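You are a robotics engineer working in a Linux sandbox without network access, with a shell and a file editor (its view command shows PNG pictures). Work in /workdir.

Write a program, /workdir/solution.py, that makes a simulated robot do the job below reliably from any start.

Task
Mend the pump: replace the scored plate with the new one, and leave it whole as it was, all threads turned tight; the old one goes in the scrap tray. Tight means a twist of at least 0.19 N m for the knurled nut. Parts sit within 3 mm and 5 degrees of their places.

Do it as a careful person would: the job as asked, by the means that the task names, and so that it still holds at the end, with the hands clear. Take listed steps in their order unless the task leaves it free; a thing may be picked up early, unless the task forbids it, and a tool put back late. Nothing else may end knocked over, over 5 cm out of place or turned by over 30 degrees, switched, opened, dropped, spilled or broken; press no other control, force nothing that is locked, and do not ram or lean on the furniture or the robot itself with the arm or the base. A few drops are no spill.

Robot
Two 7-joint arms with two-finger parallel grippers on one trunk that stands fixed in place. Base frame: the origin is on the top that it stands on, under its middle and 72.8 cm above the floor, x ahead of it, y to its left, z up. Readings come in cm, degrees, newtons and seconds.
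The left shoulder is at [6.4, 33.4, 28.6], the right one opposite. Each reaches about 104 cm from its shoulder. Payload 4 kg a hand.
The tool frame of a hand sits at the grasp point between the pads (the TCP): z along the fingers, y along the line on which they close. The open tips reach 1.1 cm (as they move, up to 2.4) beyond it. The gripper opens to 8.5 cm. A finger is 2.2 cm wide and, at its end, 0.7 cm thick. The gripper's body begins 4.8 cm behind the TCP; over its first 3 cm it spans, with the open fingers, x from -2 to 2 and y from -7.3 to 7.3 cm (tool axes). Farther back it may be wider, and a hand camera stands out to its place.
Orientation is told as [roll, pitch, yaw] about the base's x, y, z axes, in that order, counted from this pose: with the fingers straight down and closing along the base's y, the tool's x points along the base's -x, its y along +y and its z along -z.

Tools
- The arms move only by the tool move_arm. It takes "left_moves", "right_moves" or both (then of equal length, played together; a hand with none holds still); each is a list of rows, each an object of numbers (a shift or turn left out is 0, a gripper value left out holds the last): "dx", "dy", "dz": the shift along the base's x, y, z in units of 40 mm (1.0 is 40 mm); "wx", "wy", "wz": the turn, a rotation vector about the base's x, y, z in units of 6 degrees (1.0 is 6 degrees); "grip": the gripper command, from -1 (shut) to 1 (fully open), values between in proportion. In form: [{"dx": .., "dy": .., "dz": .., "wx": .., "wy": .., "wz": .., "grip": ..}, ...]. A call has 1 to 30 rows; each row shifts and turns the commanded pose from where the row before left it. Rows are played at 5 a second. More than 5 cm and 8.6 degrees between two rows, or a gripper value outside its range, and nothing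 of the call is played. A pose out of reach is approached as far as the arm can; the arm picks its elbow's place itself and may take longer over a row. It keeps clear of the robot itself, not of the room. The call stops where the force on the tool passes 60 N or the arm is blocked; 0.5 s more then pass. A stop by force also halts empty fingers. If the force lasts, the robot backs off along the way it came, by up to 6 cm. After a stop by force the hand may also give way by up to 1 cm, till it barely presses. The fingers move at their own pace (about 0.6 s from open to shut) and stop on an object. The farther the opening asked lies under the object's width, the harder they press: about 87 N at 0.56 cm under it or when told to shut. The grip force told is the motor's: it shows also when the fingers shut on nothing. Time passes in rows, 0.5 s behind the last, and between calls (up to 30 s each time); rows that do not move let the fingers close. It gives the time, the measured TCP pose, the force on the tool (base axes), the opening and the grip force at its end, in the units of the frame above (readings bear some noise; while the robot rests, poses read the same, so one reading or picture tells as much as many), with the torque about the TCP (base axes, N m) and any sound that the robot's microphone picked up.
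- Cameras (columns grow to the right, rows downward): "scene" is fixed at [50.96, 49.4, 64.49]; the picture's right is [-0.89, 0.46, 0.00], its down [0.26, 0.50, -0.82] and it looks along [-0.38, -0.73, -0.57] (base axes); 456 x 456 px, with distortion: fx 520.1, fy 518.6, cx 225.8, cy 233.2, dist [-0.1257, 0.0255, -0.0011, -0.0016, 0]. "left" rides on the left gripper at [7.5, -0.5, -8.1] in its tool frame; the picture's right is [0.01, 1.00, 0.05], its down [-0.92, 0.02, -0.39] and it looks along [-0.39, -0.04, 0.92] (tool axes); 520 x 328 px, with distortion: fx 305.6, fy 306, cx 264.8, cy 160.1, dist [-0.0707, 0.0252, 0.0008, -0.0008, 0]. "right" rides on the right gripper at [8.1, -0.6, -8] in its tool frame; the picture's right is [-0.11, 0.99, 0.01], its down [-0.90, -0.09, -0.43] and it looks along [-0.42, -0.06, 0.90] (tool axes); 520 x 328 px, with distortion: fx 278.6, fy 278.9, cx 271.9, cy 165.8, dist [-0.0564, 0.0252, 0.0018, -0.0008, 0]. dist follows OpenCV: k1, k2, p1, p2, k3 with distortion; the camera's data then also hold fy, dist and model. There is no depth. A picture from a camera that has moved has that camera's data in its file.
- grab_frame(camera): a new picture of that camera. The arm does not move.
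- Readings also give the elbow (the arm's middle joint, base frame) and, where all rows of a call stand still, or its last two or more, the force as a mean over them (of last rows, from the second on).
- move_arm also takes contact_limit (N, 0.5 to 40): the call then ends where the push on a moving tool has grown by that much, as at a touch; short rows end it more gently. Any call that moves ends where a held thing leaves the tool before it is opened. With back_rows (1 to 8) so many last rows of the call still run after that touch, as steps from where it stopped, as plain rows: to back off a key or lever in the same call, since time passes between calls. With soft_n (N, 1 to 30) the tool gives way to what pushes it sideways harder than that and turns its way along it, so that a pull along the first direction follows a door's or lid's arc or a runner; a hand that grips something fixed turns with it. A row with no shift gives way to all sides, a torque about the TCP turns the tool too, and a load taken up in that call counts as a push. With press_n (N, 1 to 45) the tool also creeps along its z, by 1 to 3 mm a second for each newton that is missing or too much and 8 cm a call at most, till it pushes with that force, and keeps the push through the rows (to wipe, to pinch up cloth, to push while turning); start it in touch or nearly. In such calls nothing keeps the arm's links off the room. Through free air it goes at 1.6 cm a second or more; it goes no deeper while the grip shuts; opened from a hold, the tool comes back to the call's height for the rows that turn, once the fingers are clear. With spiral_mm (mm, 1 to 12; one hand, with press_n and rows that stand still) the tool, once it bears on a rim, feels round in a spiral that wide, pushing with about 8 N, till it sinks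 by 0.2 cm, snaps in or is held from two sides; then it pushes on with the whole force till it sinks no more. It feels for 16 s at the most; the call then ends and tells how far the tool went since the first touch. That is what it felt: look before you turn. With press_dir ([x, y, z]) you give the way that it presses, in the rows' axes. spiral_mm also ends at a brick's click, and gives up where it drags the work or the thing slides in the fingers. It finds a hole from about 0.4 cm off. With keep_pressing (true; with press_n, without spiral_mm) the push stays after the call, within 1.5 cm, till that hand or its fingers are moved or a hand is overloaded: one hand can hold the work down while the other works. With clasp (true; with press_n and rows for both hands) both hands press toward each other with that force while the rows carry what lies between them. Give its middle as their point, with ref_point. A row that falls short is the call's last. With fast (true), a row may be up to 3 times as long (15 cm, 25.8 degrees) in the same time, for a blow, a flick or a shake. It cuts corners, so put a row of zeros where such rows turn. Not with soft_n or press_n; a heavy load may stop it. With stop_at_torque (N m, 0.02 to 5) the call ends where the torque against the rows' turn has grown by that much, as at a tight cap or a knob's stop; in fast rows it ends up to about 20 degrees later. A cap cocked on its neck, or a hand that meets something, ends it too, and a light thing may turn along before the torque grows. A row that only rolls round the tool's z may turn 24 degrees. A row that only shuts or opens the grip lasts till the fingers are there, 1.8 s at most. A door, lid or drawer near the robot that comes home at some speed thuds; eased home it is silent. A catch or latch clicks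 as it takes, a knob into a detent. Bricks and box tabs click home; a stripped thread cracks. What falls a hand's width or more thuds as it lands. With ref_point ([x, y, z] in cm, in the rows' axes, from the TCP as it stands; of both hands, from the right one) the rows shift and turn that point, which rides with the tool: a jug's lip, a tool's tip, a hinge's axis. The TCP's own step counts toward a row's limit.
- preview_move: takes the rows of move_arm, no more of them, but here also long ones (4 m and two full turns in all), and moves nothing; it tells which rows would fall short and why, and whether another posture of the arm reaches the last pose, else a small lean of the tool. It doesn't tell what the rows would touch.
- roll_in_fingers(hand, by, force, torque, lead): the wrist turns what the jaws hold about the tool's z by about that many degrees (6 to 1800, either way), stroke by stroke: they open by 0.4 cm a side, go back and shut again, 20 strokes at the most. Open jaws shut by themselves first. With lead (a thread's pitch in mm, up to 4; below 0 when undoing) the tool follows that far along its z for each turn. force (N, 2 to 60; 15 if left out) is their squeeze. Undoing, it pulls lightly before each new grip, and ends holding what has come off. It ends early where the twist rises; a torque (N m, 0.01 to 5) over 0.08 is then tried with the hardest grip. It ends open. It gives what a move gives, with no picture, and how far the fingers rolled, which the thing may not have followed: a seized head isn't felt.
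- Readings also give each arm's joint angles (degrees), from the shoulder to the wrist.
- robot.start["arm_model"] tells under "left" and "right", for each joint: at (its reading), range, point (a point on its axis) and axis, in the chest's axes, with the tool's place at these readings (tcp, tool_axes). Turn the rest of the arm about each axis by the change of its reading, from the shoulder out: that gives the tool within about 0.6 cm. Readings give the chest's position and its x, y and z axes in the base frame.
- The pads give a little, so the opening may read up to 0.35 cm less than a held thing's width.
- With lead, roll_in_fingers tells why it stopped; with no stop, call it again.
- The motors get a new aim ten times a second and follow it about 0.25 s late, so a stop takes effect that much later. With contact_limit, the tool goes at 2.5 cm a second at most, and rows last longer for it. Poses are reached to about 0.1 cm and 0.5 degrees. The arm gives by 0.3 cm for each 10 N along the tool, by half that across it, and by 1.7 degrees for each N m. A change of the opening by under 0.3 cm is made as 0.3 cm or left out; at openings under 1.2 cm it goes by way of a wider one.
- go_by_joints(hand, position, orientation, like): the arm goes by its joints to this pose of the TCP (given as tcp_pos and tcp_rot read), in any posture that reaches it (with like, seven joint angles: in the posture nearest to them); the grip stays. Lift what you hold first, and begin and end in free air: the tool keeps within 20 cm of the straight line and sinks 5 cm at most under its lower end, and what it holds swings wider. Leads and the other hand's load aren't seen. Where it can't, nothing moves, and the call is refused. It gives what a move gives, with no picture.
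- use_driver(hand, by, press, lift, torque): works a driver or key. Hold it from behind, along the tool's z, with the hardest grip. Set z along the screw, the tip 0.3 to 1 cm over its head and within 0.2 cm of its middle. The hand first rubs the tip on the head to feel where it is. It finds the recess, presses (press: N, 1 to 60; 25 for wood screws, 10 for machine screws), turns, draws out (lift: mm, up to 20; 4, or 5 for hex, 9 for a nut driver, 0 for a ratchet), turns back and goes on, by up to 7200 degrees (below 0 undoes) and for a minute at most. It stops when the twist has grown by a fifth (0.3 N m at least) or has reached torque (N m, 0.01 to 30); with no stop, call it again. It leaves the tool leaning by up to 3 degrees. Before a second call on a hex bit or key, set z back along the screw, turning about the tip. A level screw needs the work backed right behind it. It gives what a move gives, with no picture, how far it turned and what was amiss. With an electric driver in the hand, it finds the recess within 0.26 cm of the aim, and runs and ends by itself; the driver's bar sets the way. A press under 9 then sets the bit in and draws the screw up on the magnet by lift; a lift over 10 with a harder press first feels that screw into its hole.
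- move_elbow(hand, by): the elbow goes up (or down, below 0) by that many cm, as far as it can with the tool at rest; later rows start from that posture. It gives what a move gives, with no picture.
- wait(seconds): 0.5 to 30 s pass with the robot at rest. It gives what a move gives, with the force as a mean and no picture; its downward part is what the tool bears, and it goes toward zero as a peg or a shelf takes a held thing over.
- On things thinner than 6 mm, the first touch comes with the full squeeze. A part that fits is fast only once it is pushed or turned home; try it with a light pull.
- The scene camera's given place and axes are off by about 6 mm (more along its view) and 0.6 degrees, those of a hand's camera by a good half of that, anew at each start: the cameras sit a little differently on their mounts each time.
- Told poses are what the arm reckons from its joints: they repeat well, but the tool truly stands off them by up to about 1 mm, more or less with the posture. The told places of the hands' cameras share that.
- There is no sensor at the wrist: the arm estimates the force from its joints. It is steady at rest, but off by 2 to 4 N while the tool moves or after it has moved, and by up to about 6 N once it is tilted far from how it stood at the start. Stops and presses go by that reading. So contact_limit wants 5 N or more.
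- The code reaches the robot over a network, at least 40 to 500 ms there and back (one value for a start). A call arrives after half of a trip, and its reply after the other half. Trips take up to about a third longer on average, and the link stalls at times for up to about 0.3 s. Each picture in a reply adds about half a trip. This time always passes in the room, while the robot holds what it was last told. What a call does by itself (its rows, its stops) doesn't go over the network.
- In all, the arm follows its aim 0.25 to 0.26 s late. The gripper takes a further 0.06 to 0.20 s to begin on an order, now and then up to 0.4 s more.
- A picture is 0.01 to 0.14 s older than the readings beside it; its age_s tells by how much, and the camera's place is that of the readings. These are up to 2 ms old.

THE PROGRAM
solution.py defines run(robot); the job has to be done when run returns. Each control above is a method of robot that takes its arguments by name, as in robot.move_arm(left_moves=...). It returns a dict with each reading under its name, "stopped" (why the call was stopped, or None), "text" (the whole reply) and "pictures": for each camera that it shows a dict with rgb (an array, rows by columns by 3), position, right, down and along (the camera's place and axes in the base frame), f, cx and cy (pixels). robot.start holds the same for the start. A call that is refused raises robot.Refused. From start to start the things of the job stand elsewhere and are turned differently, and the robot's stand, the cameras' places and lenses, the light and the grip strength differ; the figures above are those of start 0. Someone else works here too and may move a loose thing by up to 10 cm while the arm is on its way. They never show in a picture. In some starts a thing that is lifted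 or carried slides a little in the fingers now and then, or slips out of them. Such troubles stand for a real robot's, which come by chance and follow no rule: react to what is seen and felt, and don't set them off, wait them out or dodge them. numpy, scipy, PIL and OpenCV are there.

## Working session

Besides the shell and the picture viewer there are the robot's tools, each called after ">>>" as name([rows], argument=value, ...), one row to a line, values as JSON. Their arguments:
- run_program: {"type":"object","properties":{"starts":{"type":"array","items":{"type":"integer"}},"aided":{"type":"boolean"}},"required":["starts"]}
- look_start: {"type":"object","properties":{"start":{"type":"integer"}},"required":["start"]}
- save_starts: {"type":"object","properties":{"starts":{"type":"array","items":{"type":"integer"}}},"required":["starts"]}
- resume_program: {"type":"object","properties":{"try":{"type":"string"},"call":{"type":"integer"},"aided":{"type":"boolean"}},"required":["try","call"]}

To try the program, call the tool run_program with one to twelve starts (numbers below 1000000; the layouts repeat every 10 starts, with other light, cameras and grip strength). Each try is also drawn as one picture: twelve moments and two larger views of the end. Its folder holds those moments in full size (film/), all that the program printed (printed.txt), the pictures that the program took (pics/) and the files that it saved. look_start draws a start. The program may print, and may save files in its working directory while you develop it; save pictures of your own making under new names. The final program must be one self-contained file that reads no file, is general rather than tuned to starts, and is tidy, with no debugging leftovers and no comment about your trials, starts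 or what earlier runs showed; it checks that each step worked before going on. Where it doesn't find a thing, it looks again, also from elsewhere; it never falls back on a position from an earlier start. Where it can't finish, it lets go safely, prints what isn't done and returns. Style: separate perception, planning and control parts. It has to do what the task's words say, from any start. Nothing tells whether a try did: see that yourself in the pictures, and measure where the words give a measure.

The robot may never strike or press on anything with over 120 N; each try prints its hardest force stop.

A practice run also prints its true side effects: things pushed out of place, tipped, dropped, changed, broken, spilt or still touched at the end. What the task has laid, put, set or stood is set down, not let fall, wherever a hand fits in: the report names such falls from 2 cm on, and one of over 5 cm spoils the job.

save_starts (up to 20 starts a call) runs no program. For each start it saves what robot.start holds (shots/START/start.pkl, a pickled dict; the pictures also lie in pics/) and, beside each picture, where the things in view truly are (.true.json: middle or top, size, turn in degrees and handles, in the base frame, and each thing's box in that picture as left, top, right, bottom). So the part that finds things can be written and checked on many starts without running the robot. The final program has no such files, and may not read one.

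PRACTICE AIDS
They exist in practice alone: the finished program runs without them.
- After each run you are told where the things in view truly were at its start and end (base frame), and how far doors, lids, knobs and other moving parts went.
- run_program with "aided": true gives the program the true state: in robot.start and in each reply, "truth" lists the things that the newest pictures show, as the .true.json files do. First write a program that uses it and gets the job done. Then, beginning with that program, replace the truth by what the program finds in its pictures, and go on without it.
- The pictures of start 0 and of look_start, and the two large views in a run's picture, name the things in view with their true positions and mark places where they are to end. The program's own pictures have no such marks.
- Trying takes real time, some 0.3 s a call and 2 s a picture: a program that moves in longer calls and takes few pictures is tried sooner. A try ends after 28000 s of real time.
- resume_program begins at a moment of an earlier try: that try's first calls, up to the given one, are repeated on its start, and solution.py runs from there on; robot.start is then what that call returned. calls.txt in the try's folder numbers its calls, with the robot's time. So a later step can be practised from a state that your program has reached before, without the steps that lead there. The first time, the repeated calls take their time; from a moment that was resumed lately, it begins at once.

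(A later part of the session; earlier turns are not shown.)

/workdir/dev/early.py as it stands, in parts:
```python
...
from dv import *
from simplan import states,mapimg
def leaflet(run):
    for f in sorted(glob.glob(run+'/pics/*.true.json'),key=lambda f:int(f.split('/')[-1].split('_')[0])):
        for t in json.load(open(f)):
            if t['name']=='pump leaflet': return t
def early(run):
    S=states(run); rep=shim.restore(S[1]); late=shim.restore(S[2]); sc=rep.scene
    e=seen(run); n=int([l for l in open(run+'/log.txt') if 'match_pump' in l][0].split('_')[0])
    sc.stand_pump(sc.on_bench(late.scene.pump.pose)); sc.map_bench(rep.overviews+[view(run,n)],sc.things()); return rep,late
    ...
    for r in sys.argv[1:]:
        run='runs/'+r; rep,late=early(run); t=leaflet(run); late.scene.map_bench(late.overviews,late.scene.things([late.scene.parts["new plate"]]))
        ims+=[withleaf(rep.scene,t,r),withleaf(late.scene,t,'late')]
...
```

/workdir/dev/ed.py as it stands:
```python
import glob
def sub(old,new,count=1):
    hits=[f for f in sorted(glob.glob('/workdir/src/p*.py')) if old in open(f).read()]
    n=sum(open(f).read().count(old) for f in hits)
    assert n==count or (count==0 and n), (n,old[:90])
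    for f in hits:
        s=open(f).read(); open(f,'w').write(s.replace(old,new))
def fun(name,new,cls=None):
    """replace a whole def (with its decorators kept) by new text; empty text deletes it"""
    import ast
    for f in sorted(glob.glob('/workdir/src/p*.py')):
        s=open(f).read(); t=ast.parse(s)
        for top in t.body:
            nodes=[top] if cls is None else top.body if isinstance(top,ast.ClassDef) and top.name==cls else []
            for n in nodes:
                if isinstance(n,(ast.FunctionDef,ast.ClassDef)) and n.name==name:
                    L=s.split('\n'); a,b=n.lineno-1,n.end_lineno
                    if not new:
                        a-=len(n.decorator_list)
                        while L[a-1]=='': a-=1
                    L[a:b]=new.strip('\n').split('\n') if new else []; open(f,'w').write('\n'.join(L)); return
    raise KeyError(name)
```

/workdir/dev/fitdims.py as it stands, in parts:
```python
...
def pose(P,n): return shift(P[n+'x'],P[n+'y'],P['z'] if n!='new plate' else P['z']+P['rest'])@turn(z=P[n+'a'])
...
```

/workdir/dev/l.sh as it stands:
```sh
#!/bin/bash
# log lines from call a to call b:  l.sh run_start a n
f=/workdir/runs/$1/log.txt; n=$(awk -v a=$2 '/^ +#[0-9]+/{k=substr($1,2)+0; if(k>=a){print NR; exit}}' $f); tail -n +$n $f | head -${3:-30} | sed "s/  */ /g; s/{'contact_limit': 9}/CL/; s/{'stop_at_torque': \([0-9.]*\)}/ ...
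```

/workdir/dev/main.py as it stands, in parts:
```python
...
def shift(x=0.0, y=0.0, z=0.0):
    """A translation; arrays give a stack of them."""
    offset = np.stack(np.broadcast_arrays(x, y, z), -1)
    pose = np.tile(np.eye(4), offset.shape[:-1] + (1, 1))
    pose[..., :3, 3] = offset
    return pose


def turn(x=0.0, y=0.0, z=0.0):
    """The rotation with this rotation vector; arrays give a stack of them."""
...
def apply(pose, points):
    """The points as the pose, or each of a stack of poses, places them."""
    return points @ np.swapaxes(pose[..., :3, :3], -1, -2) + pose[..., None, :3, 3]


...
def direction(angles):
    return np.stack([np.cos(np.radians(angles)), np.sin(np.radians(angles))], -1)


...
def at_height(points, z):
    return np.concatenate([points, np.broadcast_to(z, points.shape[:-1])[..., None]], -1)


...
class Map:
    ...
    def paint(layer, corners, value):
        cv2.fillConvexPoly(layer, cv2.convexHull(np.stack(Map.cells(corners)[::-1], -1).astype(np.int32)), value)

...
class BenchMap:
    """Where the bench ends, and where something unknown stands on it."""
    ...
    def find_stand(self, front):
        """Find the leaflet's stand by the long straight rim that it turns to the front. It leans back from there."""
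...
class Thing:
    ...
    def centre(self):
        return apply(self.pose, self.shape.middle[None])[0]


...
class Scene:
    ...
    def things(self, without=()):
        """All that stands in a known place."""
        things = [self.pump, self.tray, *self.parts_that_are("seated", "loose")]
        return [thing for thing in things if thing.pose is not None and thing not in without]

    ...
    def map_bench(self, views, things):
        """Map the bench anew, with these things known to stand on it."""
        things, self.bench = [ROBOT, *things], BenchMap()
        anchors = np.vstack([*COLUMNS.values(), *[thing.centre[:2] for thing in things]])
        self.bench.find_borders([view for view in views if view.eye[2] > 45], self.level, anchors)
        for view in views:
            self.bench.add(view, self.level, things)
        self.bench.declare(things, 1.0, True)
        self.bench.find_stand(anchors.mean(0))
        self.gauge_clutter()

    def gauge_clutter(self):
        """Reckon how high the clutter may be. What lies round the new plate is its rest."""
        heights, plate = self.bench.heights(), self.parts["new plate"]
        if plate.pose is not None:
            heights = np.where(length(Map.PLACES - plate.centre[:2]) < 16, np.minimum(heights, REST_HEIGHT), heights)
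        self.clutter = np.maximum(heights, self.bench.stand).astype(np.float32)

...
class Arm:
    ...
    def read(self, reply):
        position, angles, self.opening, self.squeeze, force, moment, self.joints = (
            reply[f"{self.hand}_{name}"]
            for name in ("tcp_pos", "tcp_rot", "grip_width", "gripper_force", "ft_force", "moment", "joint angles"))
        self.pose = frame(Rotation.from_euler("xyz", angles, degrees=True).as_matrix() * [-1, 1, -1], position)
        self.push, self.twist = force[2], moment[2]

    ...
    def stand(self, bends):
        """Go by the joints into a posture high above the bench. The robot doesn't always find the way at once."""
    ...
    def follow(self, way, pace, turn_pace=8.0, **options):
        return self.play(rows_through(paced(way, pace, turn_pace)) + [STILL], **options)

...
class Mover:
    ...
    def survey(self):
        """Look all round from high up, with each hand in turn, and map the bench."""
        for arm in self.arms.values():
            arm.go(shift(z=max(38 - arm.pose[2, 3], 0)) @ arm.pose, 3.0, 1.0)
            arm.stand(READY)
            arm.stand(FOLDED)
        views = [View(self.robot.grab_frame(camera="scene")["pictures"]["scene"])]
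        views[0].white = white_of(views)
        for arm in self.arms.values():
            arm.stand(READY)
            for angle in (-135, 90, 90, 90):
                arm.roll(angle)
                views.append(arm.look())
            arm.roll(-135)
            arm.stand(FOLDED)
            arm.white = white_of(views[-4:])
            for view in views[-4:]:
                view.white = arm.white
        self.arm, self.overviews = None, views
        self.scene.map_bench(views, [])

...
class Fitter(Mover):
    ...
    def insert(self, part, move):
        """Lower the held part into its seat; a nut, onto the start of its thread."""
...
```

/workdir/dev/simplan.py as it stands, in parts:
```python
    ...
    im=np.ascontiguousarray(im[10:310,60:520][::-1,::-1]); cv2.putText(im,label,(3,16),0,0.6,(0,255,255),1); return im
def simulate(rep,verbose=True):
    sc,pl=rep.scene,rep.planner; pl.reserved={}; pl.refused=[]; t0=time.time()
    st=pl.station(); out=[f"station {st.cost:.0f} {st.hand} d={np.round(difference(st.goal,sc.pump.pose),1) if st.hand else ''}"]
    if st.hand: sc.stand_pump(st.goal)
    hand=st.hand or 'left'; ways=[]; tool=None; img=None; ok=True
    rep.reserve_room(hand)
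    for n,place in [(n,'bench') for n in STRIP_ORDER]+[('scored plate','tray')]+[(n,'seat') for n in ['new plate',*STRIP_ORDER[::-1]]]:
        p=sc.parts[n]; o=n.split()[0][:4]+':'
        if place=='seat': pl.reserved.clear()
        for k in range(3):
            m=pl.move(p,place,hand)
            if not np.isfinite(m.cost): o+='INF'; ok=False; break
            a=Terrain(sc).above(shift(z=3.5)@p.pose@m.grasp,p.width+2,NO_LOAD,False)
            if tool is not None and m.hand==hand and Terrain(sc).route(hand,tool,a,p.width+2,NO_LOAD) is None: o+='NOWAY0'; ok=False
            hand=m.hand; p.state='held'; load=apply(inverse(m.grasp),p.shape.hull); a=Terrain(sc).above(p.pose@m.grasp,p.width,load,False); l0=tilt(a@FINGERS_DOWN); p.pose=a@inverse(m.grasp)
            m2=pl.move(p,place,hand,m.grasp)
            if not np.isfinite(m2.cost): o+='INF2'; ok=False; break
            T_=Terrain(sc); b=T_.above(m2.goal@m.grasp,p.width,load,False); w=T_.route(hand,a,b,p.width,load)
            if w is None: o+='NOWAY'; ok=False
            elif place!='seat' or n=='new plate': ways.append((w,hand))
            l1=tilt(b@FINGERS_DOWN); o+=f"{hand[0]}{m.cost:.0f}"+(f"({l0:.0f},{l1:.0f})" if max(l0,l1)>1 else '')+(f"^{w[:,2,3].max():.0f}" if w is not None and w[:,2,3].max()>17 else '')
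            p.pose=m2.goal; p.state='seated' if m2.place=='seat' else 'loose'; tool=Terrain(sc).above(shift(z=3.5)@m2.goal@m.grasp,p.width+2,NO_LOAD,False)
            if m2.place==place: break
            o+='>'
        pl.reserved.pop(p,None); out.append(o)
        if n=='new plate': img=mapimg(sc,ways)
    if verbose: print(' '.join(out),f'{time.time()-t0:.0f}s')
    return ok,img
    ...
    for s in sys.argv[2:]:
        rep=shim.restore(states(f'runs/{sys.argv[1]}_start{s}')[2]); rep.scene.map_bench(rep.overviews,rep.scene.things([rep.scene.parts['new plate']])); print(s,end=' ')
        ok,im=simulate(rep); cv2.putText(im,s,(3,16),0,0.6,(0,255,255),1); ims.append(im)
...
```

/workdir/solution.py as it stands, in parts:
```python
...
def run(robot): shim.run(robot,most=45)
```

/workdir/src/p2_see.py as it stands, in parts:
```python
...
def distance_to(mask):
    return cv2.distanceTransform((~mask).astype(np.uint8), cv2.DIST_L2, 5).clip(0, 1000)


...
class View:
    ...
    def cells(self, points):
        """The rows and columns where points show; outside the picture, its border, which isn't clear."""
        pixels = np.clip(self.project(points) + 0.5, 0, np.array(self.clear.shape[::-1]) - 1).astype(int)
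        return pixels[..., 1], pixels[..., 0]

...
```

```bash
cd /workdir && cat src/p4_plan.py
```

```text
# ======================================================================================
# Planning
# ======================================================================================
# Costs are weighed against each other as cm of travel; what can't be done costs infinitely much.

def ramp(value, easy, limit):
    """A cost that is nil up to the easy value, grows toward the limit, and is infinite past it."""
    share = (value - easy) / (limit - easy)
    return np.where(share > 1, np.inf, 20 * np.maximum(share, 0) ** 2)


def wrist_of(hand, tools):
    """The wrist's place from the shoulder."""
    return tools[..., :3, 3] - WRIST_TO_TCP * tools[..., :3, 2] - at_height(COLUMNS[hand], SHOULDER_LEVEL)


def twist_of(hand, tools):
    """The way that the hand's camera faces, from the way that the arm points."""
    return wrapped(heading(tools @ FINGERS_DOWN) - bearing(wrist_of(hand, tools)))


def posture_cost(hand, tools):
    """How near the arm comes to its limits, and to the trunk, with its elbow up."""
    wrist = wrist_of(hand, tools)
    span, outward = length(wrist), unit(wrist[..., :2])
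    kink = np.arccos(np.clip((FOREARM ** 2 + span ** 2 - UPPER_ARM ** 2) / (2 * FOREARM * span), -1, 1))
    slope = np.arcsin(wrist[..., 2] / span) - kink
    forearm = at_height(outward * np.cos(slope)[..., None], np.sin(slope))
    bend = np.degrees(np.arccos(np.clip((forearm * tools[..., :3, 2]).sum(-1), -1, 1)))
    other = sum(COLUMNS.values()) - COLUMNS[hand]
    to_pole, to_column = (length(place - outward * np.clip(outward @ place, 0, length(wrist[..., :2]))[..., None])
                          for place in (-COLUMNS[hand], other - COLUMNS[hand]))
    gripper = apply(tools, np.array([[2.0, 0.0, -9.0]]))[..., 0, :2] - other
    lean = tilt(tools @ FINGERS_DOWN)
    return (ramp(span, 29, 25.5) + ramp(span, 69.5, 72.3) + ramp(bend, 24, 11) + ramp(bend, 100, 114)
            + ramp(np.abs(twist_of(hand, tools)) + lean / 2, 135, 165) + ramp(np.abs(bearing(wrist)), 140, 170)
            + ramp(to_pole, 9, 5.5) + ramp(to_column, 14, 10.5) + ramp(length(gripper), 14.8, 13.8)
            + ramp(lean, 45, 62) + 0.3 * lean)


def finger_points(opening):
    """Points on the ends of the fingers, in the tool's frame."""
    inner, tip = opening / 2, fingertip(opening)
    profile = [(inner, tip), (inner + 0.7, tip), (inner + 1.1, tip - 1.9), (inner + 1.55, tip - 2.9),
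               (inner + 2.0, tip - 3.8), (inner + 2.6, tip - 4.4), (inner + 3.1, tip - 5.0)]
    return np.array([(x, side * y, z) for x in np.linspace(-1.1, 1.1, 4) for side in (-1, 1) for y, z in profile])


WRIST_POINTS = np.vstack([at_height(4.8 * direction(np.arange(0, 360, 45)), z) for z in (-9.0, -17.0, -26.0, -35.0)])
HAND_POINTS = np.vstack([  # the gripper's body, the cameras, and the wrist
    at_height(lattice([-2.0, 2.0], np.linspace(-7.3, 7.3, 9)), -4.8).reshape(-1, 3),
    at_height(lattice(np.linspace(4.5, 10.3, 4), [-2.0, 0.0, 2.0]), -6.8).reshape(-1, 3),
    at_height(lattice([7.2], [-4.6, 4.6]), -13.5).reshape(-1, 3),
    WRIST_POINTS,
])
TO_TRUNK = Map.distance_to(Map.relief([ROBOT], 0) > 100)


def widened(layer, radius):
    size = 2 * round(radius / Map.STEP) + 1
    return cv2.dilate(layer, cv2.getStructuringElement(cv2.MORPH_ELLIPSE, (size, size)))


class Terrain:
    """What the tool has to keep clear of: the known things, and as much as unknown clutter could rise."""

    def __init__(self, scene, without=(), ghosts=()):
        bench = scene.bench
        self.known = Map.relief([*scene.things(without), *ghosts, ROBOT], scene.level)
        self.near = widened(self.known, 0.8)
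        self.clutter = scene.level + widened(scene.clutter, 1.6)
        self.tops = widened(np.where(self.known < 100, self.known, scene.level), 1.2)
        self.feared = np.maximum(self.tops, self.clutter)
        self.room = Map.distance_to(~bench.free | (self.known > scene.level + 0.1))
        self.inland = Map.distance_to(~bench.inside) - Map.distance_to(bench.inside)

    def cost(self, hand, tools, opening):
        """The cost of having the tool at each of these poses."""
        costs = np.array(posture_cost(hand, tools))
        usable, fingers = np.isfinite(costs), finger_points(opening)
        hand_in, wrist_in = (np.maximum(1.5 - headroom(self.clutter, tools[usable], points), 0)
                             for points in (HAND_POINTS, WRIST_POINTS))
        costs[usable] += (ramp(headroom(self.known, tools[usable], fingers), -0.1, -0.35)
                          + 5 * (headroom(self.near, tools[usable], fingers) < -0.35)
                          + ramp(headroom(self.near, tools[usable], HAND_POINTS), 1.2, 0.3)
                          + 4 * hand_in + ramp(hand_in, 9.5, 15.5) + 5 * wrist_in ** 2)
        return costs

    def opening_at(self, tool, width):
        """How wide the fingers can stand at this pose, round something of this width."""
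        roomy = widened(self.known, Map.STEP)
        gaps = [gap for gap in (1.6, 2.4) if headroom(roomy, tool, finger_points(width + gap)) > -0.1]
        return min(width + max(gaps, default=0.9), FULLY_OPEN)

    def above(self, tools, opening, load, wary=True):
        """The tool's poses, raised till the hand and its load are clear of the things; if wary, of clutter too."""
        points = np.vstack([finger_points(opening), HAND_POINTS, load])
        return shift(z=np.maximum(1.5 - headroom(self.feared if wary else self.tops, tools, points), 0)) @ tools

    def route(self, hand, start, goal, opening, load):
        """The tool's way to a goal: round the arm's own column, and over what stands between.

        A load may slip, so it stays low, and over bare bench where it can.
        """
        best, least = None, np.inf
        for bulge in disc_of_points(22, 5.5):
            tools = swing(hand, start, goal, bulge)
            if len(load):
                tools[1:-1, 2, 3] = 0
            heights = self.above(tools, opening, load)[:, 2, 3]
            tools[:, 2, 3] = ndimage.maximum_filter1d(ndimage.grey_closing(heights, 9), 3)
            way, under = np.vstack([[start], tools, [goal]]), Map.cells(tools[:, :3, 3])
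            hand_gaps, load_gaps = (ramp(TO_TRUNK[Map.cells(apply(tools[1:-1], points))].min(1, initial=9), 3, 0.1)
                                    for points in (HAND_POINTS, load))
            strain = np.minimum(hand_gaps, 100).sum() + np.minimum(posture_cost(hand, tools[2:-2]), 1000).max(initial=0)
            risk = 2 * heights.max() + (self.room[under] < 1).sum() + 0.1 * np.maximum(8 - self.inland[under], 0).sum()
            cost = length(np.diff(way[:, :3, 3], axis=0)).sum() + load_gaps.sum() + strain + risk * (1 if len(load) else 0.1)
            if cost < least:
                best, least = way, cost
        return best


def swing(hand, start, goal, bulge):
    """Close poses from the start to the goal as the arm's joints would pass them, but for a sideways bulge."""
    ends = np.array([start, goal])
    wrists, twists = wrist_of(hand, ends)[:, :2], twist_of(hand, ends)
    azimuths = bearing(wrists)
    leans = turn(z=-azimuths) @ ends @ FINGERS_DOWN @ turn(z=-twists)
    values = np.column_stack([length(wrists), azimuths, twists, ends[:, 2, 3],
                              Rotation.from_matrix(leans[:, :3, :3]).as_rotvec(degrees=True)])
    count = 3 + int(np.abs(values[1] - values[0]) @ [1, 1, 0.15, 0, 0.3, 0.3, 0] + 2 * length(bulge))
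    radius, azimuth, twist, height, *lean = np.linspace(*values, count).T
    tools = turn(z=azimuth) @ turn(*lean) @ turn(z=twist) @ FINGERS_DOWN
    wrists = COLUMNS[hand] + radius[:, None] * direction(azimuth) + np.outer(np.sin(np.linspace(0, np.pi, count)), bulge)
    tools[:, :3, 3] = at_height(wrists + WRIST_TO_TCP * tools[:, :2, 2], height)
    return tools


def upper_side(part, up):
    """The bearing, in its own frame, of the side of a tipped part that points most along a vector."""
    if part.is_round:
        return bearing(up) * (length(up[:2]) > 0.08)
    return np.copysign(90, up[1])


def grasps_of(part, spins=range(0, 360, 15), leans=None):
    """The ways to take the part across, and their costs. The hand can lean about the line on which it closes.

    Where room is short, the fingers may hold a thick plate by its upper part, and a round part by their corners.
    """
    design = part.design
    if part.is_round:
        leans = leans or (np.arange(-180, 180, 7.5) if tilt(part.pose) > 20 else np.arange(-45, 46, 15))
        choices = spins, leans, [0], [0], [0, 0.5, -0.5] if tilt(part.pose) > 20 else [0]
    else:
        choices = [0, 180], np.arange(-40, 41, 5), [0, 2, -2, 4, -4], {0, max(part.shape.height - 0.7, 0)}, [0]
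    spin, lean, along, shallow, aside = np.array(list(itertools.product(*choices)), float).T
    pinch, (cosine, sine) = np.where(aside, 0.3, design.pinch), direction(lean).T
    low, high = design.grip_level * part.scale, design.grip_top * part.scale
    depth = pinch * np.abs(cosine) + 1.1 * np.abs(sine)
    level = low + depth + shallow
    if part.is_round:
        level = np.where(cosine > -0.3, np.minimum(level, high - 0.45), np.maximum(high - depth - 0.1, low + 0.3))
    grasps = (shift(along, 0, level) @ turn(z=spin) @ turn(y=lean) @ FINGERS_DOWN
              @ shift(aside, 0, pinch - fingertip(part.width)))
    x, y, z = apply(inverse(grasps), part.shape.corners).T
    clash = ((np.abs(x) < 1.05) & (np.abs(y) > part.width / 2 + 0.15) & (z < fingertip(part.width) - 0.05)).any(0)
    return grasps[~clash], (0.7 * np.abs(lean) + 3 * along ** 2 + 30 * shallow + 40 * np.abs(aside))[~clash]


def face_grasps_of(part, side):
    """The ways to take a part that has this side up from face to face, and their costs."""
    alongs, leans = ([0], range(-30, 31, 15)) if part.is_round else ([0, 2, -2, 4, -4], range(-40, 41, 10))
    along, lean = np.array(list(itertools.product(alongs, leans)), float).T
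    tip = -0.6 if part.is_round else part.width / 2 - 1.2
    on_side = turn(y=-90) @ turn(z=-side) @ shift(*-part.shape.middle)
    grasps = (inverse(on_side) @ shift(0, along, tip) @ turn(x=lean) @ turn(z=[90, -90])[:, None] @ FINGERS_DOWN
              @ shift(z=-fingertip(part.shape.height)))
    return grasps.reshape(-1, 4, 4), np.tile(150 + 0.7 * np.abs(lean) + 3 * along ** 2, 2)


@dataclass
class Move:
    """One carry of a part: by which hand, held how, and to where."""
    cost: float
    hand: str = None
    grasp: np.ndarray = None
    goal: np.ndarray = None
    place: str = None  # "seat", "tray" or "bench"; none for a slide or a shove


def cheapest(moves):
    return min(moves, key=lambda move: move.cost, default=Move(np.inf))


class Planner:
    """Chooses hands, grasps, viewpoints and places on the bench."""
    CHANGE_OF_HANDS, CHANGE_OF_GRASP, TURNED_ROUND = 25, 70, 120

    def __init__(self, scene):
        self.scene = scene
        self.reserved = {}  # room on the bench that is kept for a part
        self.refused = []  # poses of a hand where something went wrong

    def costs(self, terrain, hand, tools, opening):
        costs = terrain.cost(hand, tools, opening)
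        for other, pose in self.refused:
            alike = (length((tools - pose)[..., :2, 3]) < 3) & (length((tools - pose)[..., :3, 0]) < 0.4)
            costs = costs + 40 * alike * (other == hand)
        return costs

    def holding_costs(self, terrain, hand, part, poses, grasps):
        """The cost of each of the grasps of a part, at a pose or at each of several."""
        tools, widths = poses[..., None, :, :] @ grasps, part.width_in(grasps)
        costs = np.zeros(tools.shape[:-2])
        for width in np.unique(widths):
            costs[..., widths == width] = self.costs(terrain, hand, tools[..., widths == width, :, :], width + 0.9)
        return costs

    def bare_spot(self, hand, tool):
        """The tool's pose for a touch of the bare bench near the pump, with the fingers nearly shut."""
        terrain = Terrain(self.scene)
        places = Map.PLACES[::5, ::5][terrain.room[::5, ::5] > 0]
        facings = turn(z=bearing(places - COLUMNS[hand]) + twist_of(hand, tool))
        tools = shift(*places.T, self.scene.level + fingertip(3.0)) @ facings @ FINGERS_DOWN
        costs = (self.costs(terrain, hand, tools, 3.0) + length(places - self.scene.pump.centre[:2])
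                 + ramp(terrain.room[Map.cells(places)], 8, 4))
        return tools[costs.argmin()]

    def viewpoint(self, hand, tool, mount, load, target, distance, facing=None):
        """The cost and the tool's pose of a look at the target, past any load; if it can be, from a given side."""
        aim = unit(np.array([0.55 * bool(len(load)), 0, 1]))
        facings = np.arange(0, 360, 15.0)
        leans = turn(*disc_of_points(38, 12.5).T)
        attitudes = (leans[:, None] @ turn(z=facings) @ FINGERS_DOWN).reshape(-1, 4, 4)
        terrain, options = Terrain(self.scene), []
        wanted = heading(tool @ FINGERS_DOWN) if facing is None else facing
        for farther in (0, 5, 12):
            aimed_at = apply(attitudes @ mount, aim[None] * (distance + farther))[:, 0]
            tools = shift(*(target - aimed_at).T) @ attitudes
            raised = terrain.above(tools, FULLY_OPEN, load)[:, 2, 3] - tools[:, 2, 3]
            costs = (self.costs(terrain, hand, tools, FULLY_OPEN) + 2 * farther + 6 * raised
                     + (0.04 if facing is None else 0.3) * np.abs(wrapped(heading(tools @ FINGERS_DOWN) - wanted)))
            options.append((costs.min(), shift(z=raised[costs.argmin()]) @ tools[costs.argmin()]))
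        return min(options, key=lambda option: option[0])

    def goals(self, part, place):
        """The poses that the part may end in, in its seat or in the tray, and their costs."""
        if place == "seat":
            poses = part.twins(self.scene.seat_of(part))
            return poses, self.TURNED_ROUND * (np.arange(len(poses)) > 0) * (not part.is_nut)
        tray = self.scene.tray
        x, y, yaw, half_turn = np.array(list(itertools.product(range(-2, 3), (-0.5, 0, 0.5), (-6, 0, 6), (0, 180)))).T
        poses = shift(x, y, TRAY_WALL) @ turn(z=yaw + half_turn)
        leeway = (tray.shape.corners.max(0) - np.abs(apply(poses, part.shape.corners)))[..., :2].min((1, 2))
        return tray.pose @ poses, ramp(leeway, 2.5, 1.0) + np.abs(x) + 4 * np.abs(y) + 0.5 * np.abs(yaw)

    def berths(self, part, terrain, near, side):
        """Poses on the free bench for the part, and their costs.

        One that has tipped this side up may be let go aslant, to settle by itself, or be laid on its side first.
        """
        slants, slant_costs = np.array([(0, 0)] if tilt(part.pose) < 40 else [(0, 0), (50, 40)] if not part.is_round
                                       else [(0, 0), (14, 20), (28, 60), (90, 110), (180, 300)]).T
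        yaws = np.arange(0, 360, 30 if part.is_round else 15) + heading(part.pose) + side
        attitudes = standing(part.shape, (turn(z=yaws)[:, None] @ turn(y=-slants) @ turn(z=-side)).reshape(-1, 4, 4))
        places = Map.PLACES[::5, ::5][terrain.room[::5, ::5] > 3]
        haul, brink = (1.0, 20) if part.is_round else (0.5, 10)  # what can roll stays near, and well inland
        hurdles = widened(terrain.clutter, 3)
        costs = (sum(haul * length(places - point[:2]) + hurdles[Map.cells(np.linspace(point[:2], places, 30))].max(0)
                     for point in near)
                 + np.maximum(brink - terrain.inland[Map.cells(places)], 0)
                 + np.maximum(10 - TO_TRUNK[Map.cells(places)], 0) + 2 * np.maximum(COLUMNS["left"][0] - places[:, 0], 0))
        poses = shift(*places.T, self.scene.level)[:, None] @ attitudes
        room = np.column_stack([terrain.room[Map.cells(places[:, None] + hull[:, :2])].min(1)
                                for hull in apply(attitudes, part.shape.hull)])
        costs = (costs[:, None] + ramp(room, 5, 1.5) + np.tile(slant_costs, len(yaws))).ravel()
        usable = np.argsort(costs)[:np.isfinite(costs).sum()]
        return poses.reshape(-1, 4, 4)[usable], costs[usable]

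    def move(self, part, place, hand_in_use, grasp=None, gone=()):
        """The next carry that brings the part toward a place; by way of the bench, if one grasp won't do.

        A part that is already held comes with its grasp. For a later carry, some things will be gone.
        """
        terrain = Terrain(self.scene, [part, *gone])

        def departures_with(spins):
            if grasp is not None:
                return {hand_in_use: (grasp[None], np.zeros(1))}
            ways, costs = map(np.concatenate, zip(grasps_of(part, spins), face_grasps_of(part, spins[0])))
            return {hand: shortlist(ways, costs + self.holding_costs(terrain, hand, part, part.pose, ways)
                                    + self.CHANGE_OF_HANDS * (hand != hand_in_use)) for hand in COLUMNS}

        side = upper_side(part, part.pose[2])
        departures = departures_with(side + np.arange(0, 360, 15))
        best, arrivals, near = Move(np.inf), None, [part.centre]
        if place != "bench" and tilt(part.pose) < 40:
            goals, goal_costs = shortlist(*self.goals(part, place), 90)
            best = cheapest(self.carries(terrain, part, departures, goals, goal_costs, place))
            grasps, grasp_costs = grasps_of(part)
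            arrivals = {hand: shortlist(grasps, grasp_costs + self.CHANGE_OF_GRASP + (
                self.holding_costs(terrain, hand, part, goals, grasps) + goal_costs[:, None]).min(0))
                for hand in COLUMNS}
            near.append(goals[0, :3, 3])
        elif part.is_round and tilt(part.pose) >= 40:  # it is turned over in the plane of its easiest grasp
            easiest = min(departures.values(), key=lambda departure: departure[1][0])[0][0]
            side = bearing(0.01 * easiest[:, 0] - easiest[:, 2])
            departures = departures_with([side, side + 180])
            onward = grasps_of(part, [side, side + 180], [0, 37.5, -52.5, -67.5, 127.5, -150])
            arrivals = dict.fromkeys(COLUMNS, shortlist(*onward, 36))
        ghosts = [ghost for other, ghost in self.reserved.items() if other is not part]
        for kept_free in (ghosts, []):
            if best.cost > (self.CHANGE_OF_GRASP if kept_free is ghosts else 1000):
                berths = self.berths(part, Terrain(self.scene, [part], kept_free), near, side)
                best = cheapest([best, self.by_bench(terrain, part, departures, *berths, arrivals)])
        return best

    def carries(self, terrain, part, departures, goals, goal_costs, place):
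        """The best carry to each of the goals."""
        moves = [[Move(np.inf)] for _ in goals]
        for hand, (grasps, grasp_costs) in departures.items():
            costs = self.holding_costs(terrain, hand, part, goals, grasps) + grasp_costs + goal_costs[:, None]
            for options, goal, row in zip(moves, goals, costs):
                options.append(Move(row.min(), hand, grasps[row.argmin()], goal, place))
        return [cheapest(options) for options in moves]

    def by_bench(self, terrain, part, departures, berths, berth_costs, arrivals):
        """The best carry to a berth from where one of the arrivals, if any are given, can take the part on."""
        best = Move(np.inf)
        unavoidable = sum(min(costs[0] for _, costs in leg.values()) for leg in (departures, arrivals) if leg)
        for first in range(0, len(berths), 200):
            goals, costs = berths[first:first + 200], berth_costs[first:first + 200]
            if costs[0] + unavoidable >= best.cost:
                break
            if arrivals:
                costs = np.array([move.cost for move in self.carries(terrain, part, arrivals, goals, costs, "bench")])
            best = cheapest([best, *self.carries(terrain, part, departures, goals, costs, "bench")])
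        return best

    def reserve(self, errands, hand):
        """Keep room on the bench for the parts that will need it on their way. Tells whether there is a way for all."""
        self.reserved.clear()
        moves = []
        for part, place in errands:
            moves.append(self.move(part, place, hand, gone=self.scene.parts_that_are("seated")))
            if moves[-1].place == "bench":
                fingers = [] if part.is_round else [block(3, part.width + 4, 0, 1, "grey")]
                self.reserved[part] = Thing(part.name, Shape(part.shape.solids + fingers), moves[-1].goal)
        return all(np.isfinite(move.cost) for move in moves)

    def strokes(self, terrain, hand, nut, pose):
        """The tool's poses along the longest turn that a hand can give a nut at this pose, anticlockwise."""
        facings = bearing(pose[:2, 3] - COLUMNS[hand]) + np.arange(-150, 151, 6)
        height = nut.design.grip_level * nut.scale + fingertip(nut.width)
        tools = shift(*pose[:3, 3] + UP * height) @ turn(z=facings) @ FINGERS_DOWN
        tools = tools[longest_run(self.costs(terrain, hand, tools, nut.width + 0.9) < 35)]
        spare = max(len(tools) - 41, 0) // 2
        return tools[spare:spare + 41]

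    def station_cost(self, terrain, hand, pose):
        """How awkward it would be for one hand to work upright on the pump at this pose."""
        cost = 0
        for part in map(self.scene.parts.get, ("first nut", "second nut", "scored plate")):
            if part.is_nut:
                tools = self.strokes(terrain, hand, part, pose @ part.seat)
                cost += ramp(len(tools), 30, 15)
            else:
                tools = pose @ part.seat @ shortlist(*grasps_of(part), 2)[0]
            lifted = shift(z=[0, 9])[:, None] @ tools
            cost += self.costs(terrain, hand, lifted, part.width + 0.9).max(0).min(initial=np.inf)
        return cost

    def station(self):
        """The hand that is to work on the pump, and where the pump should stand for it."""
        pump = self.scene.pump
        terrain = Terrain(self.scene, [pump, *self.scene.parts_that_are("seated")])
        changes = sorted(itertools.product(disc_of_points(12, 1.5), range(-45, 46, 15)),
                         key=lambda change: 2 * length(change[0]) + 0.3 * abs(change[1]))
        best = Move(np.inf)
        for offset, yaw in changes:
            pose, effort = shift(*offset) @ pump.pose @ turn(z=yaw), 2 * length(offset) + 0.3 * abs(yaw)
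            effort += 20 * (effort > 0)
            if effort >= best.cost:
                break
            option = cheapest(Move(effort + self.station_cost(terrain, hand, pose), hand, goal=pose) for hand in COLUMNS)
            if option.cost < best.cost and (not effort or self.can_slide(terrain, pose, option.hand)):
                best = option
        return best

    def can_slide(self, terrain, goal, hand):
        pump = self.scene.pump
        room = terrain.room[Map.cells(apply(between(pump.pose, goal, np.linspace(0, 1, 6)), pump.shape.hull))].min(1)
        return room.min() >= min(room[0], 2) - 0.5 and np.isfinite(self.slide(terrain, goal, hand).cost)

    def slide(self, terrain, goal, hand_in_use):
        """How to slide the closed pump to a pose by its cover."""
        cover, poses = self.scene.parts["cover"], between(self.scene.pump.pose, goal, np.linspace(0, 1, 6))
        grasps, grasp_costs = grasps_of(cover)
        options = []
        for hand in COLUMNS:
            costs = self.holding_costs(terrain, hand, cover, poses @ cover.seat, grasps).max(0) + grasp_costs
            options.append(Move(costs.min() + self.CHANGE_OF_HANDS * (hand != hand_in_use), hand,
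                                grasps[costs.argmin()], goal))
        return cheapest(options)

    def shove(self, part, hand_in_use):
        """How the fingertips can bring a hemmed-in part toward open bench: from behind it, or by bearing on its top."""
        terrain, hull = Terrain(self.scene, [part]), apply(part.pose, part.shape.hull)
        walls = (terrain.known > hull[:, 2].min() + 0.4) | ~self.scene.bench.free
        room = Map.distance_to(walls) - Map.distance_to(~walls)
        to_part = Map.distance_to(Map.relief([part], -np.inf) > -np.inf)
        top = apply(part.pose, 2 * part.shape.middle[None])[0] if tilt(part.pose) < 50 else part.centre + UP * part.width / 2
        attitudes = (turn(*disc_of_points(30, 15).T)[:, None] @ turn(z=np.arange(0, 360, 30)) @ FINGERS_DOWN
                     @ shift(z=-fingertip(NEARLY_SHUT))).reshape(-1, 4, 4)
        options = []
        for angle, distance in itertools.product(heading(part.pose) + np.arange(0, 360, 15), (3, 6, 10)):
            way = at_height(direction(angle), 0.0)
            rooms = np.minimum(room[Map.cells(hull + np.linspace(0, distance, 8)[:, None, None] * way)], 3)
            from_trunk = np.minimum(TO_TRUNK[Map.cells(part.centre + np.outer([0, distance], way))], 16)
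            gain = (rooms[-1] - rooms[0]).mean() + (rooms[-1].min() - rooms[0].min()) / 2 + np.diff(from_trunk)[0] / 7
            if gain <= 0 or rooms.min() < min(rooms[0].min(), 0.5) - 0.5:
                continue
            trail = part.centre - np.arange(0, 12, 0.2)[:, None] * way
            behind = trail[np.argmax(to_part[Map.cells(trail)] > 1.6)]
            behind[2] = hull[:, 2].min()
            for touch, reach, doubt in ((behind, distance + 0.5, 0), (top, distance, 15)):
                tools = shift(*(touch + np.outer([0, reach / 2, reach], way)).T)[:, None] @ turn(z=angle) @ attitudes
                for hand in COLUMNS:
                    costs = self.costs(terrain, hand, tools, NEARLY_SHUT).max(0) + doubt + 2 * distance - 25 * gain
                    options.append(Move(costs.min() + self.CHANGE_OF_HANDS * (hand != hand_in_use), hand,
                                        inverse(part.pose) @ tools[0, costs.argmin()], shift(*reach * way) @ part.pose))
        return cheapest(options)


def shortlist(poses, costs, count=30):
    best = np.argsort(costs, kind="stable")[:max(1, min(count, np.isfinite(costs).sum()))]
    return poses[best], costs[best]
```

```bash
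cd /workdir && python - <<'E'
import sys; sys.path.insert(0,'dev')
from ed import *
sub("self.bench.find_stand(anchors.mean(0))","self.bench.find_stand((ROBOT if self.pump.pose is None else self.pump).centre[:2])")
sub("""            arm.go(shift(z=max(38 - arm.pose[2, 3], 0)) @ arm.pose, 3.0, 1.0)
""","""            arm.follow([arm.pose, shift(z=max(38 - arm.pose[2, 3], 0)) @ arm.pose], 3.0)
""")
s=open('dev/simplan.py').read()
s=s.replace("rep.scene.map_bench(rep.overviews,rep.scene.things([rep.scene.parts['new plate']]))","remap(rep.scene)")
s=s.replace("def simulate(","def remap(sc):\n    sc.bench.stand=np.zeros(Map.SIZE,np.float32); sc.bench.find_stand(sc.pump.centre[:2]); sc.gauge_clutter()\ndef simulate(")
open('dev/simplan.py','w').write(s)
s=open('dev/early.py').read()
s=s.replace('late.scene.map_bench(late.overviews,late.scene.things([late.scene.parts["new plate"]]))','remap(late.scene)').replace("states,mapimg","states,mapimg,remap")
open('dev/early.py','w').write(s)
E
bash dev/l.sh 025_start238 1 12 | cut -c1-220; time python dev/early.py 025_start233 023_start213 025_start232 025_start236 025_start239 025_start237
```

```text
 #1 1.7 l 5 [53.53 -9.31 34.44] [-0.1 -0.1 0 ] F [0 -0 -0] Mz -0.08 w 8.52 0.1 q [42 58 0 4 0 117 138] ['left hand out of reach, approached as far as the arm can']
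 #2 2.8 l 3 [53.53 -9.3 34.46] [-0.1 -0.1 0.1] F [-0 0 -0] Mz -0.19 w 8.52 0.2 q [42 58 0 3 0 118 138] ['left hand out of reach, approached as far as the arm can']
 #3 4.0 l 3 [53.52 -9.32 34.54] [-0.1 -0.1 0.1] F [1 1 0] Mz -0.13 w 8.52 0.0 q [42 59 0 2 0 119 138] ['left hand out of reach, approached as far as the arm can']
MISHAP #3 the arm fell short
 recover
 #4 5.1 l 3 [53.52 -9.32 34.55] [-0.1 -0.1 0.1] F [1 1 0] Mz -0.12 w 8.52 0.0 q [42 59 0 2 0 119 138] ['left hand out of reach, approached as far as the arm can']
 #5 6.1 l 3 [53.52 -9.32 34.55] [-0.1 -0.1 0.1] F [1 1 0] Mz -0.12 w 8.52 0.0 q [42 59 0 2 0 119 138] ['left hand out of reach, approached as far as the arm can']
 #6 7.2 l 3 [53.52 -9.32 34.55] [-0.1 -0.1 0.1] F [1 1 0] Mz -0.12 w 8.52 0.1 q [42 59 0 2 0 119 138] ['left hand out of reach, approached as far as the arm can']
MISHAP #6 the arm fell short
 recover
 #7 8.3 l 3 [53.52 -9.32 34.55] [-0.1 -0.1 0.1] F [1 1 0] Mz -0.12 w 8.52 0.1 q [42 59 0 2 0 119 138] ['left hand out of reach, approached as far as the arm can']
 #8 9.4 l 3 [53.52 -9.32 34.55] [-0.1 -0.1 0 ] F [1 1 0] Mz -0.12 w 8.52 0.0 q [42 59 0 2 0 119 138] ['left hand out of reach, approached as far as the arm can']
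real	0m8.795s
user	0m8.650s
sys	0m0.349s
```

View /workdir/dev/a.png

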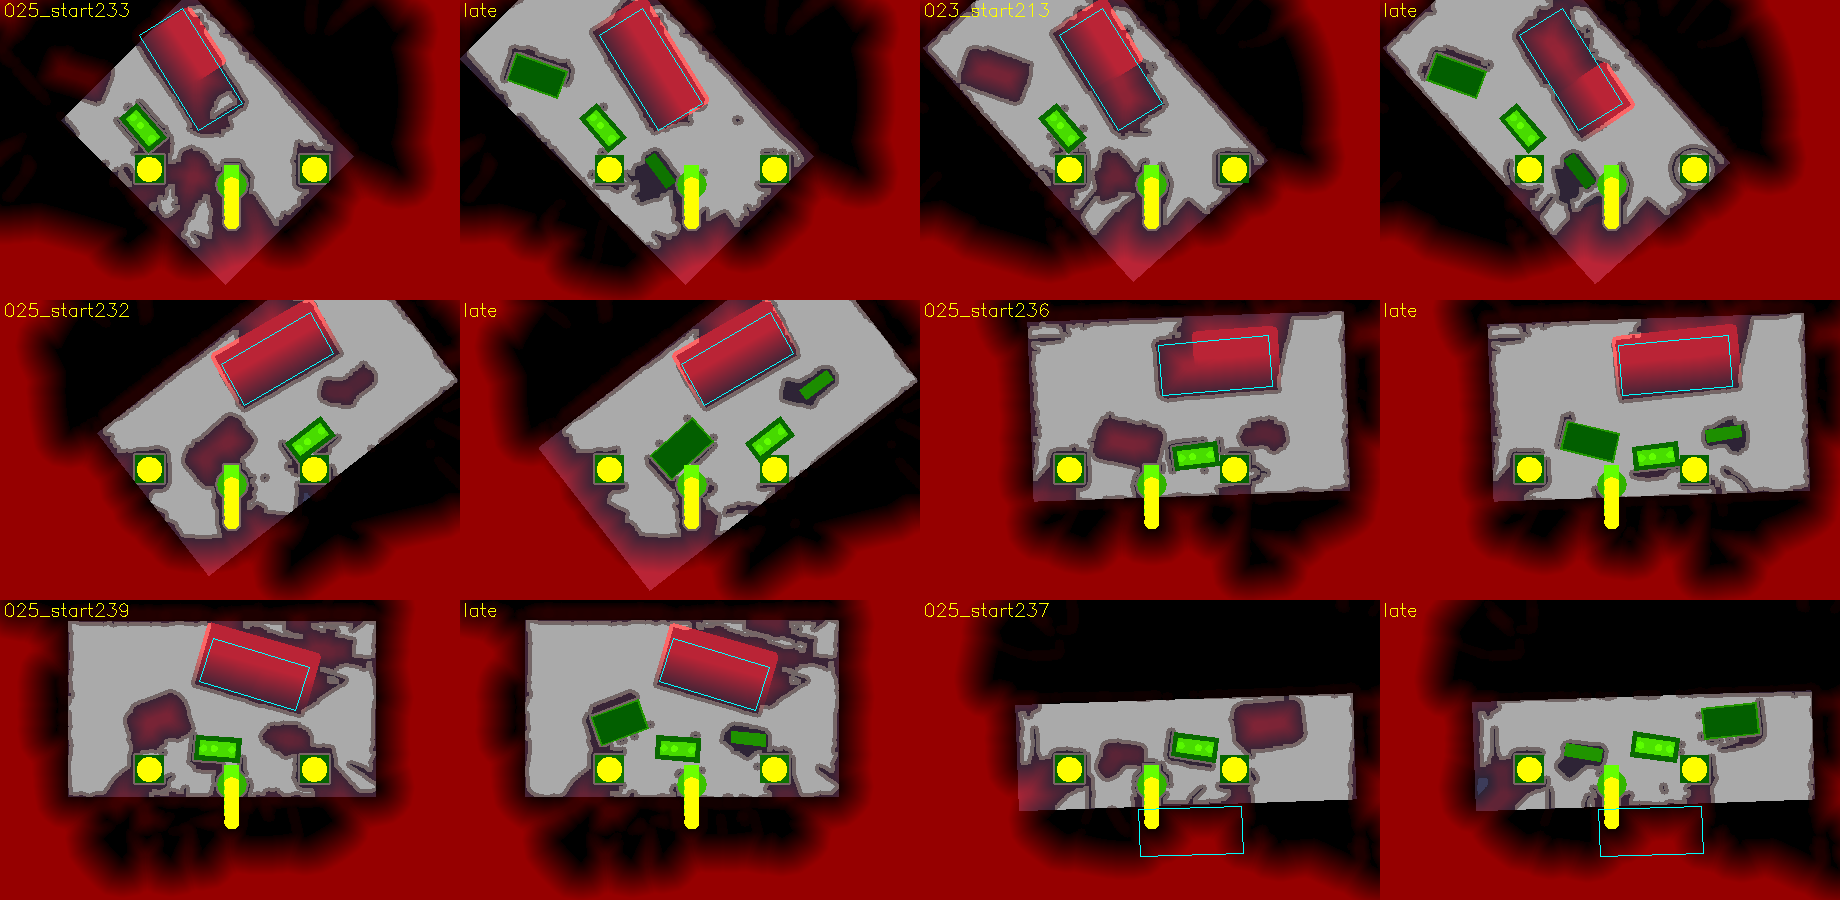

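```bash
cd /workdir && grep -n "STAND_\|REST_HEIGHT" src/p[01]*.py; python - <<'E'
import sys; sys.path.insert(0,'dev')
from ed import *
fun('find_stand','''
    def find_stand(self, front):
        """Find the leaflet's stand by the long straight rim that it turns to the front. It leans back from there."""
        clutter, bare = self.cluttered & self.inside, self.free
        rims = Map.PLACES[clutter & (Map.distance_to(bare) < 0.5)]
        best = 0.68
        for back, along in direction(np.arange(0, 360, 2)[:, None] + [0, 90]):
            lines = rims[(rims - front) @ back > 0, None] + np.linspace(-0.5, 0.5, 40)[:, None] * STAND_WIDTH * along
            backed = np.all([clutter[Map.cells(lines + depth * back)] for depth in (1, 3, 5)], 0)
            scores = (np.mean([backed & bare[Map.cells(lines - gap * back)] for gap in (0.5, 1.5, 2.5)], (0, 2))
                      + 0.1 * clutter[Map.cells(lines + 12 * back)].mean(1))
            if scores.max(initial=0) > best:
                best, offsets = scores.max(), Map.PLACES - lines[scores.argmax()].mean(0)
                rise = STAND_SLOPE * offsets @ back
                within = (rise > 0) & (rise < 1.45 * STAND_HEIGHT) & (np.abs(offsets @ along) < STAND_WIDTH / 2 + 2.5)
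                self.stand[:] = within * np.minimum(1.5 + rise, STAND_HEIGHT)
''','BenchMap')
E
ls -d runs/02[0-5]*
```

```text
src/p1_shapes.py:251:STAND_HEIGHT, STAND_SLOPE = 30.0, 1.8  # of the leaflet's stand
src/p1_shapes.py:252:REST_HEIGHT = 2.0  # of the new plate's rest
runs/020_start200
runs/020_start201
runs/020_start202
runs/020_start204
runs/020_start205
runs/020_start206
runs/020_start207
runs/020_start208
runs/020_start209
runs/021_start209
runs/022_start201
runs/023_start210
runs/023_start211
runs/023_start212
runs/023_start213
runs/023_start214
runs/023_start215
runs/023_start216
runs/023_start217
runs/023_start219
runs/024_start222
runs/024_start225
runs/024_start227
runs/025_start230
runs/025_start231
runs/025_start232
runs/025_start233
runs/025_start234
runs/025_start235
runs/025_start236
runs/025_start237
runs/025_start238
runs/025_start239
```

```bash
cd /workdir && python - <<'E'
import sys; sys.path.insert(0,'dev')
from ed import *
sub("STAND_HEIGHT, STAND_SLOPE = 30.0, 1.8  # of","STAND_WIDTH, STAND_DEPTH, STAND_HEIGHT, STAND_SLOPE = 44.0, 24.0, 30.0, 1.8  # of")
sub("""                rise = STAND_SLOPE * offsets @ back
                within = (rise > 0) & (rise < 1.45 * STAND_HEIGHT) & (np.abs(offsets @ along) < STAND_WIDTH / 2 + 2.5)
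                self.stand[:] = within * np.minimum(1.5 + rise, STAND_HEIGHT)
""","""                depth = offsets @ back
                within = (depth > 0) & (depth < STAND_DEPTH) & (np.abs(offsets @ along) < STAND_WIDTH / 2 + 2.5)
                self.stand[:] = within * np.minimum(1.5 + STAND_SLOPE * depth, STAND_HEIGHT)
""")
E
cat > dev/stands.py <<'E'
import sys; sys.path.insert(0,'/workdir/dev')
from early import *
import inspect, textwrap, main
src=textwrap.dedent(inspect.getsource(BenchMap.find_stand)).replace('best = 0.68','best = 0')+'    self.best=best\n'
exec(src,main.__dict__); BenchMap.find_stand=main.find_stand
from multiprocessing import Pool
def one(run):
    try:
        rep,late=early(run); t=leaflet(run); remap(late.scene); o=run[5:]
        for sc in (rep.scene,late.scene):
            cov=None
            if t:
                m=np.zeros(Map.SIZE,np.float32); Map.paint(m,apply(shift(*t['centre'])@turn(z=t['yaw']),at_height(SQUARE*t['size'][:2]/2,0.0)),1.0); cov=(sc.bench.stand[m>0]>0).mean().round(2)
            o+=f" | {sc.bench.best:.2f} cover {cov}"
        return o
    except Exception as e: return run+' '+repr(e)[:50]
with Pool(8) as p: print('\n'.join(p.map(one,sorted(sum([glob.glob(f'runs/{r}_*') for r in sys.argv[1:]],[]),key=lambda r:r[-1]))))
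E
python dev/stands.py 020 023 024 025
```

```text
020_start200 | 0.38 cover 0.0 | 0.38 cover 0.04
023_start210 | 0.41 cover 0.0 | 0.37 cover 0.02
025_start230 | 0.71 cover 0.05 | 0.78 cover 0.99
020_start201 | 0.49 cover 0.0 | 0.46 cover 0.0
023_start211 | 0.41 cover 0.01 | 0.42 cover 0.0
025_start231 | 0.39 cover 0.0 | 0.40 cover 0.0
020_start202 | 0.92 cover 1.0 | 0.84 cover 1.0
023_start212 | 0.91 cover 1.0 | 0.87 cover 1.0
024_start222 | 0.86 cover 0.99 | 0.84 cover 1.0
025_start232 | 0.93 cover 1.0 | 0.91 cover 0.98
023_start213 | 0.79 cover 1.0 | 0.75 cover 0.98
025_start233 | 0.80 cover 0.99 | 0.96 cover 1.0
020_start204 | 0.50 cover 0.0 | 0.38 cover 0.07
023_start214 | 0.47 cover 0.0 | 0.38 cover 0.0
025_start234 | 0.75 cover 0.97 | 0.71 cover 0.91
020_start205 | 0.48 cover 0.0 | 0.39 cover 0.04
023_start215 | 0.53 cover 0.0 | 0.38 cover 0.15
024_start225 | 0.50 cover 0.0 | 0.42 cover 0.05
025_start235 | 0.46 cover 0.0 | 0.41 cover 0.06
020_start206 | 0.97 cover 1.0 | 0.96 cover 1.0
023_start216 | 0.86 cover 1.0 | 0.86 cover 1.0
025_start236 | 0.96 cover 1.0 | 1.02 cover 1.0
020_start207 | 0.46 cover 0.0 | 0.40 cover 0.0
023_start217 | 0.73 cover 0.0 | 0.73 cover 0.0
024_start227 | 0.42 cover 0.0 | 0.36 cover 0.01
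025_start237 | 0.49 cover 0.0 | 0.44 cover 0.0
020_start208 | 0.57 cover 0.0 | 0.64 cover 0.0
runs/025_start238 IndexError('list index out of range')
020_start209 | 0.87 cover 1.0 | 0.85 cover 1.0
023_start219 | 0.73 cover 1.0 | 0.72 cover 1.0
025_start239 | 0.95 cover 1.0 | 0.91 cover 1.0
```

```bash
cd /workdir && python dev/early.py 025_start230 025_start234 023_start217 020_start208
```

```text
(no output)
```

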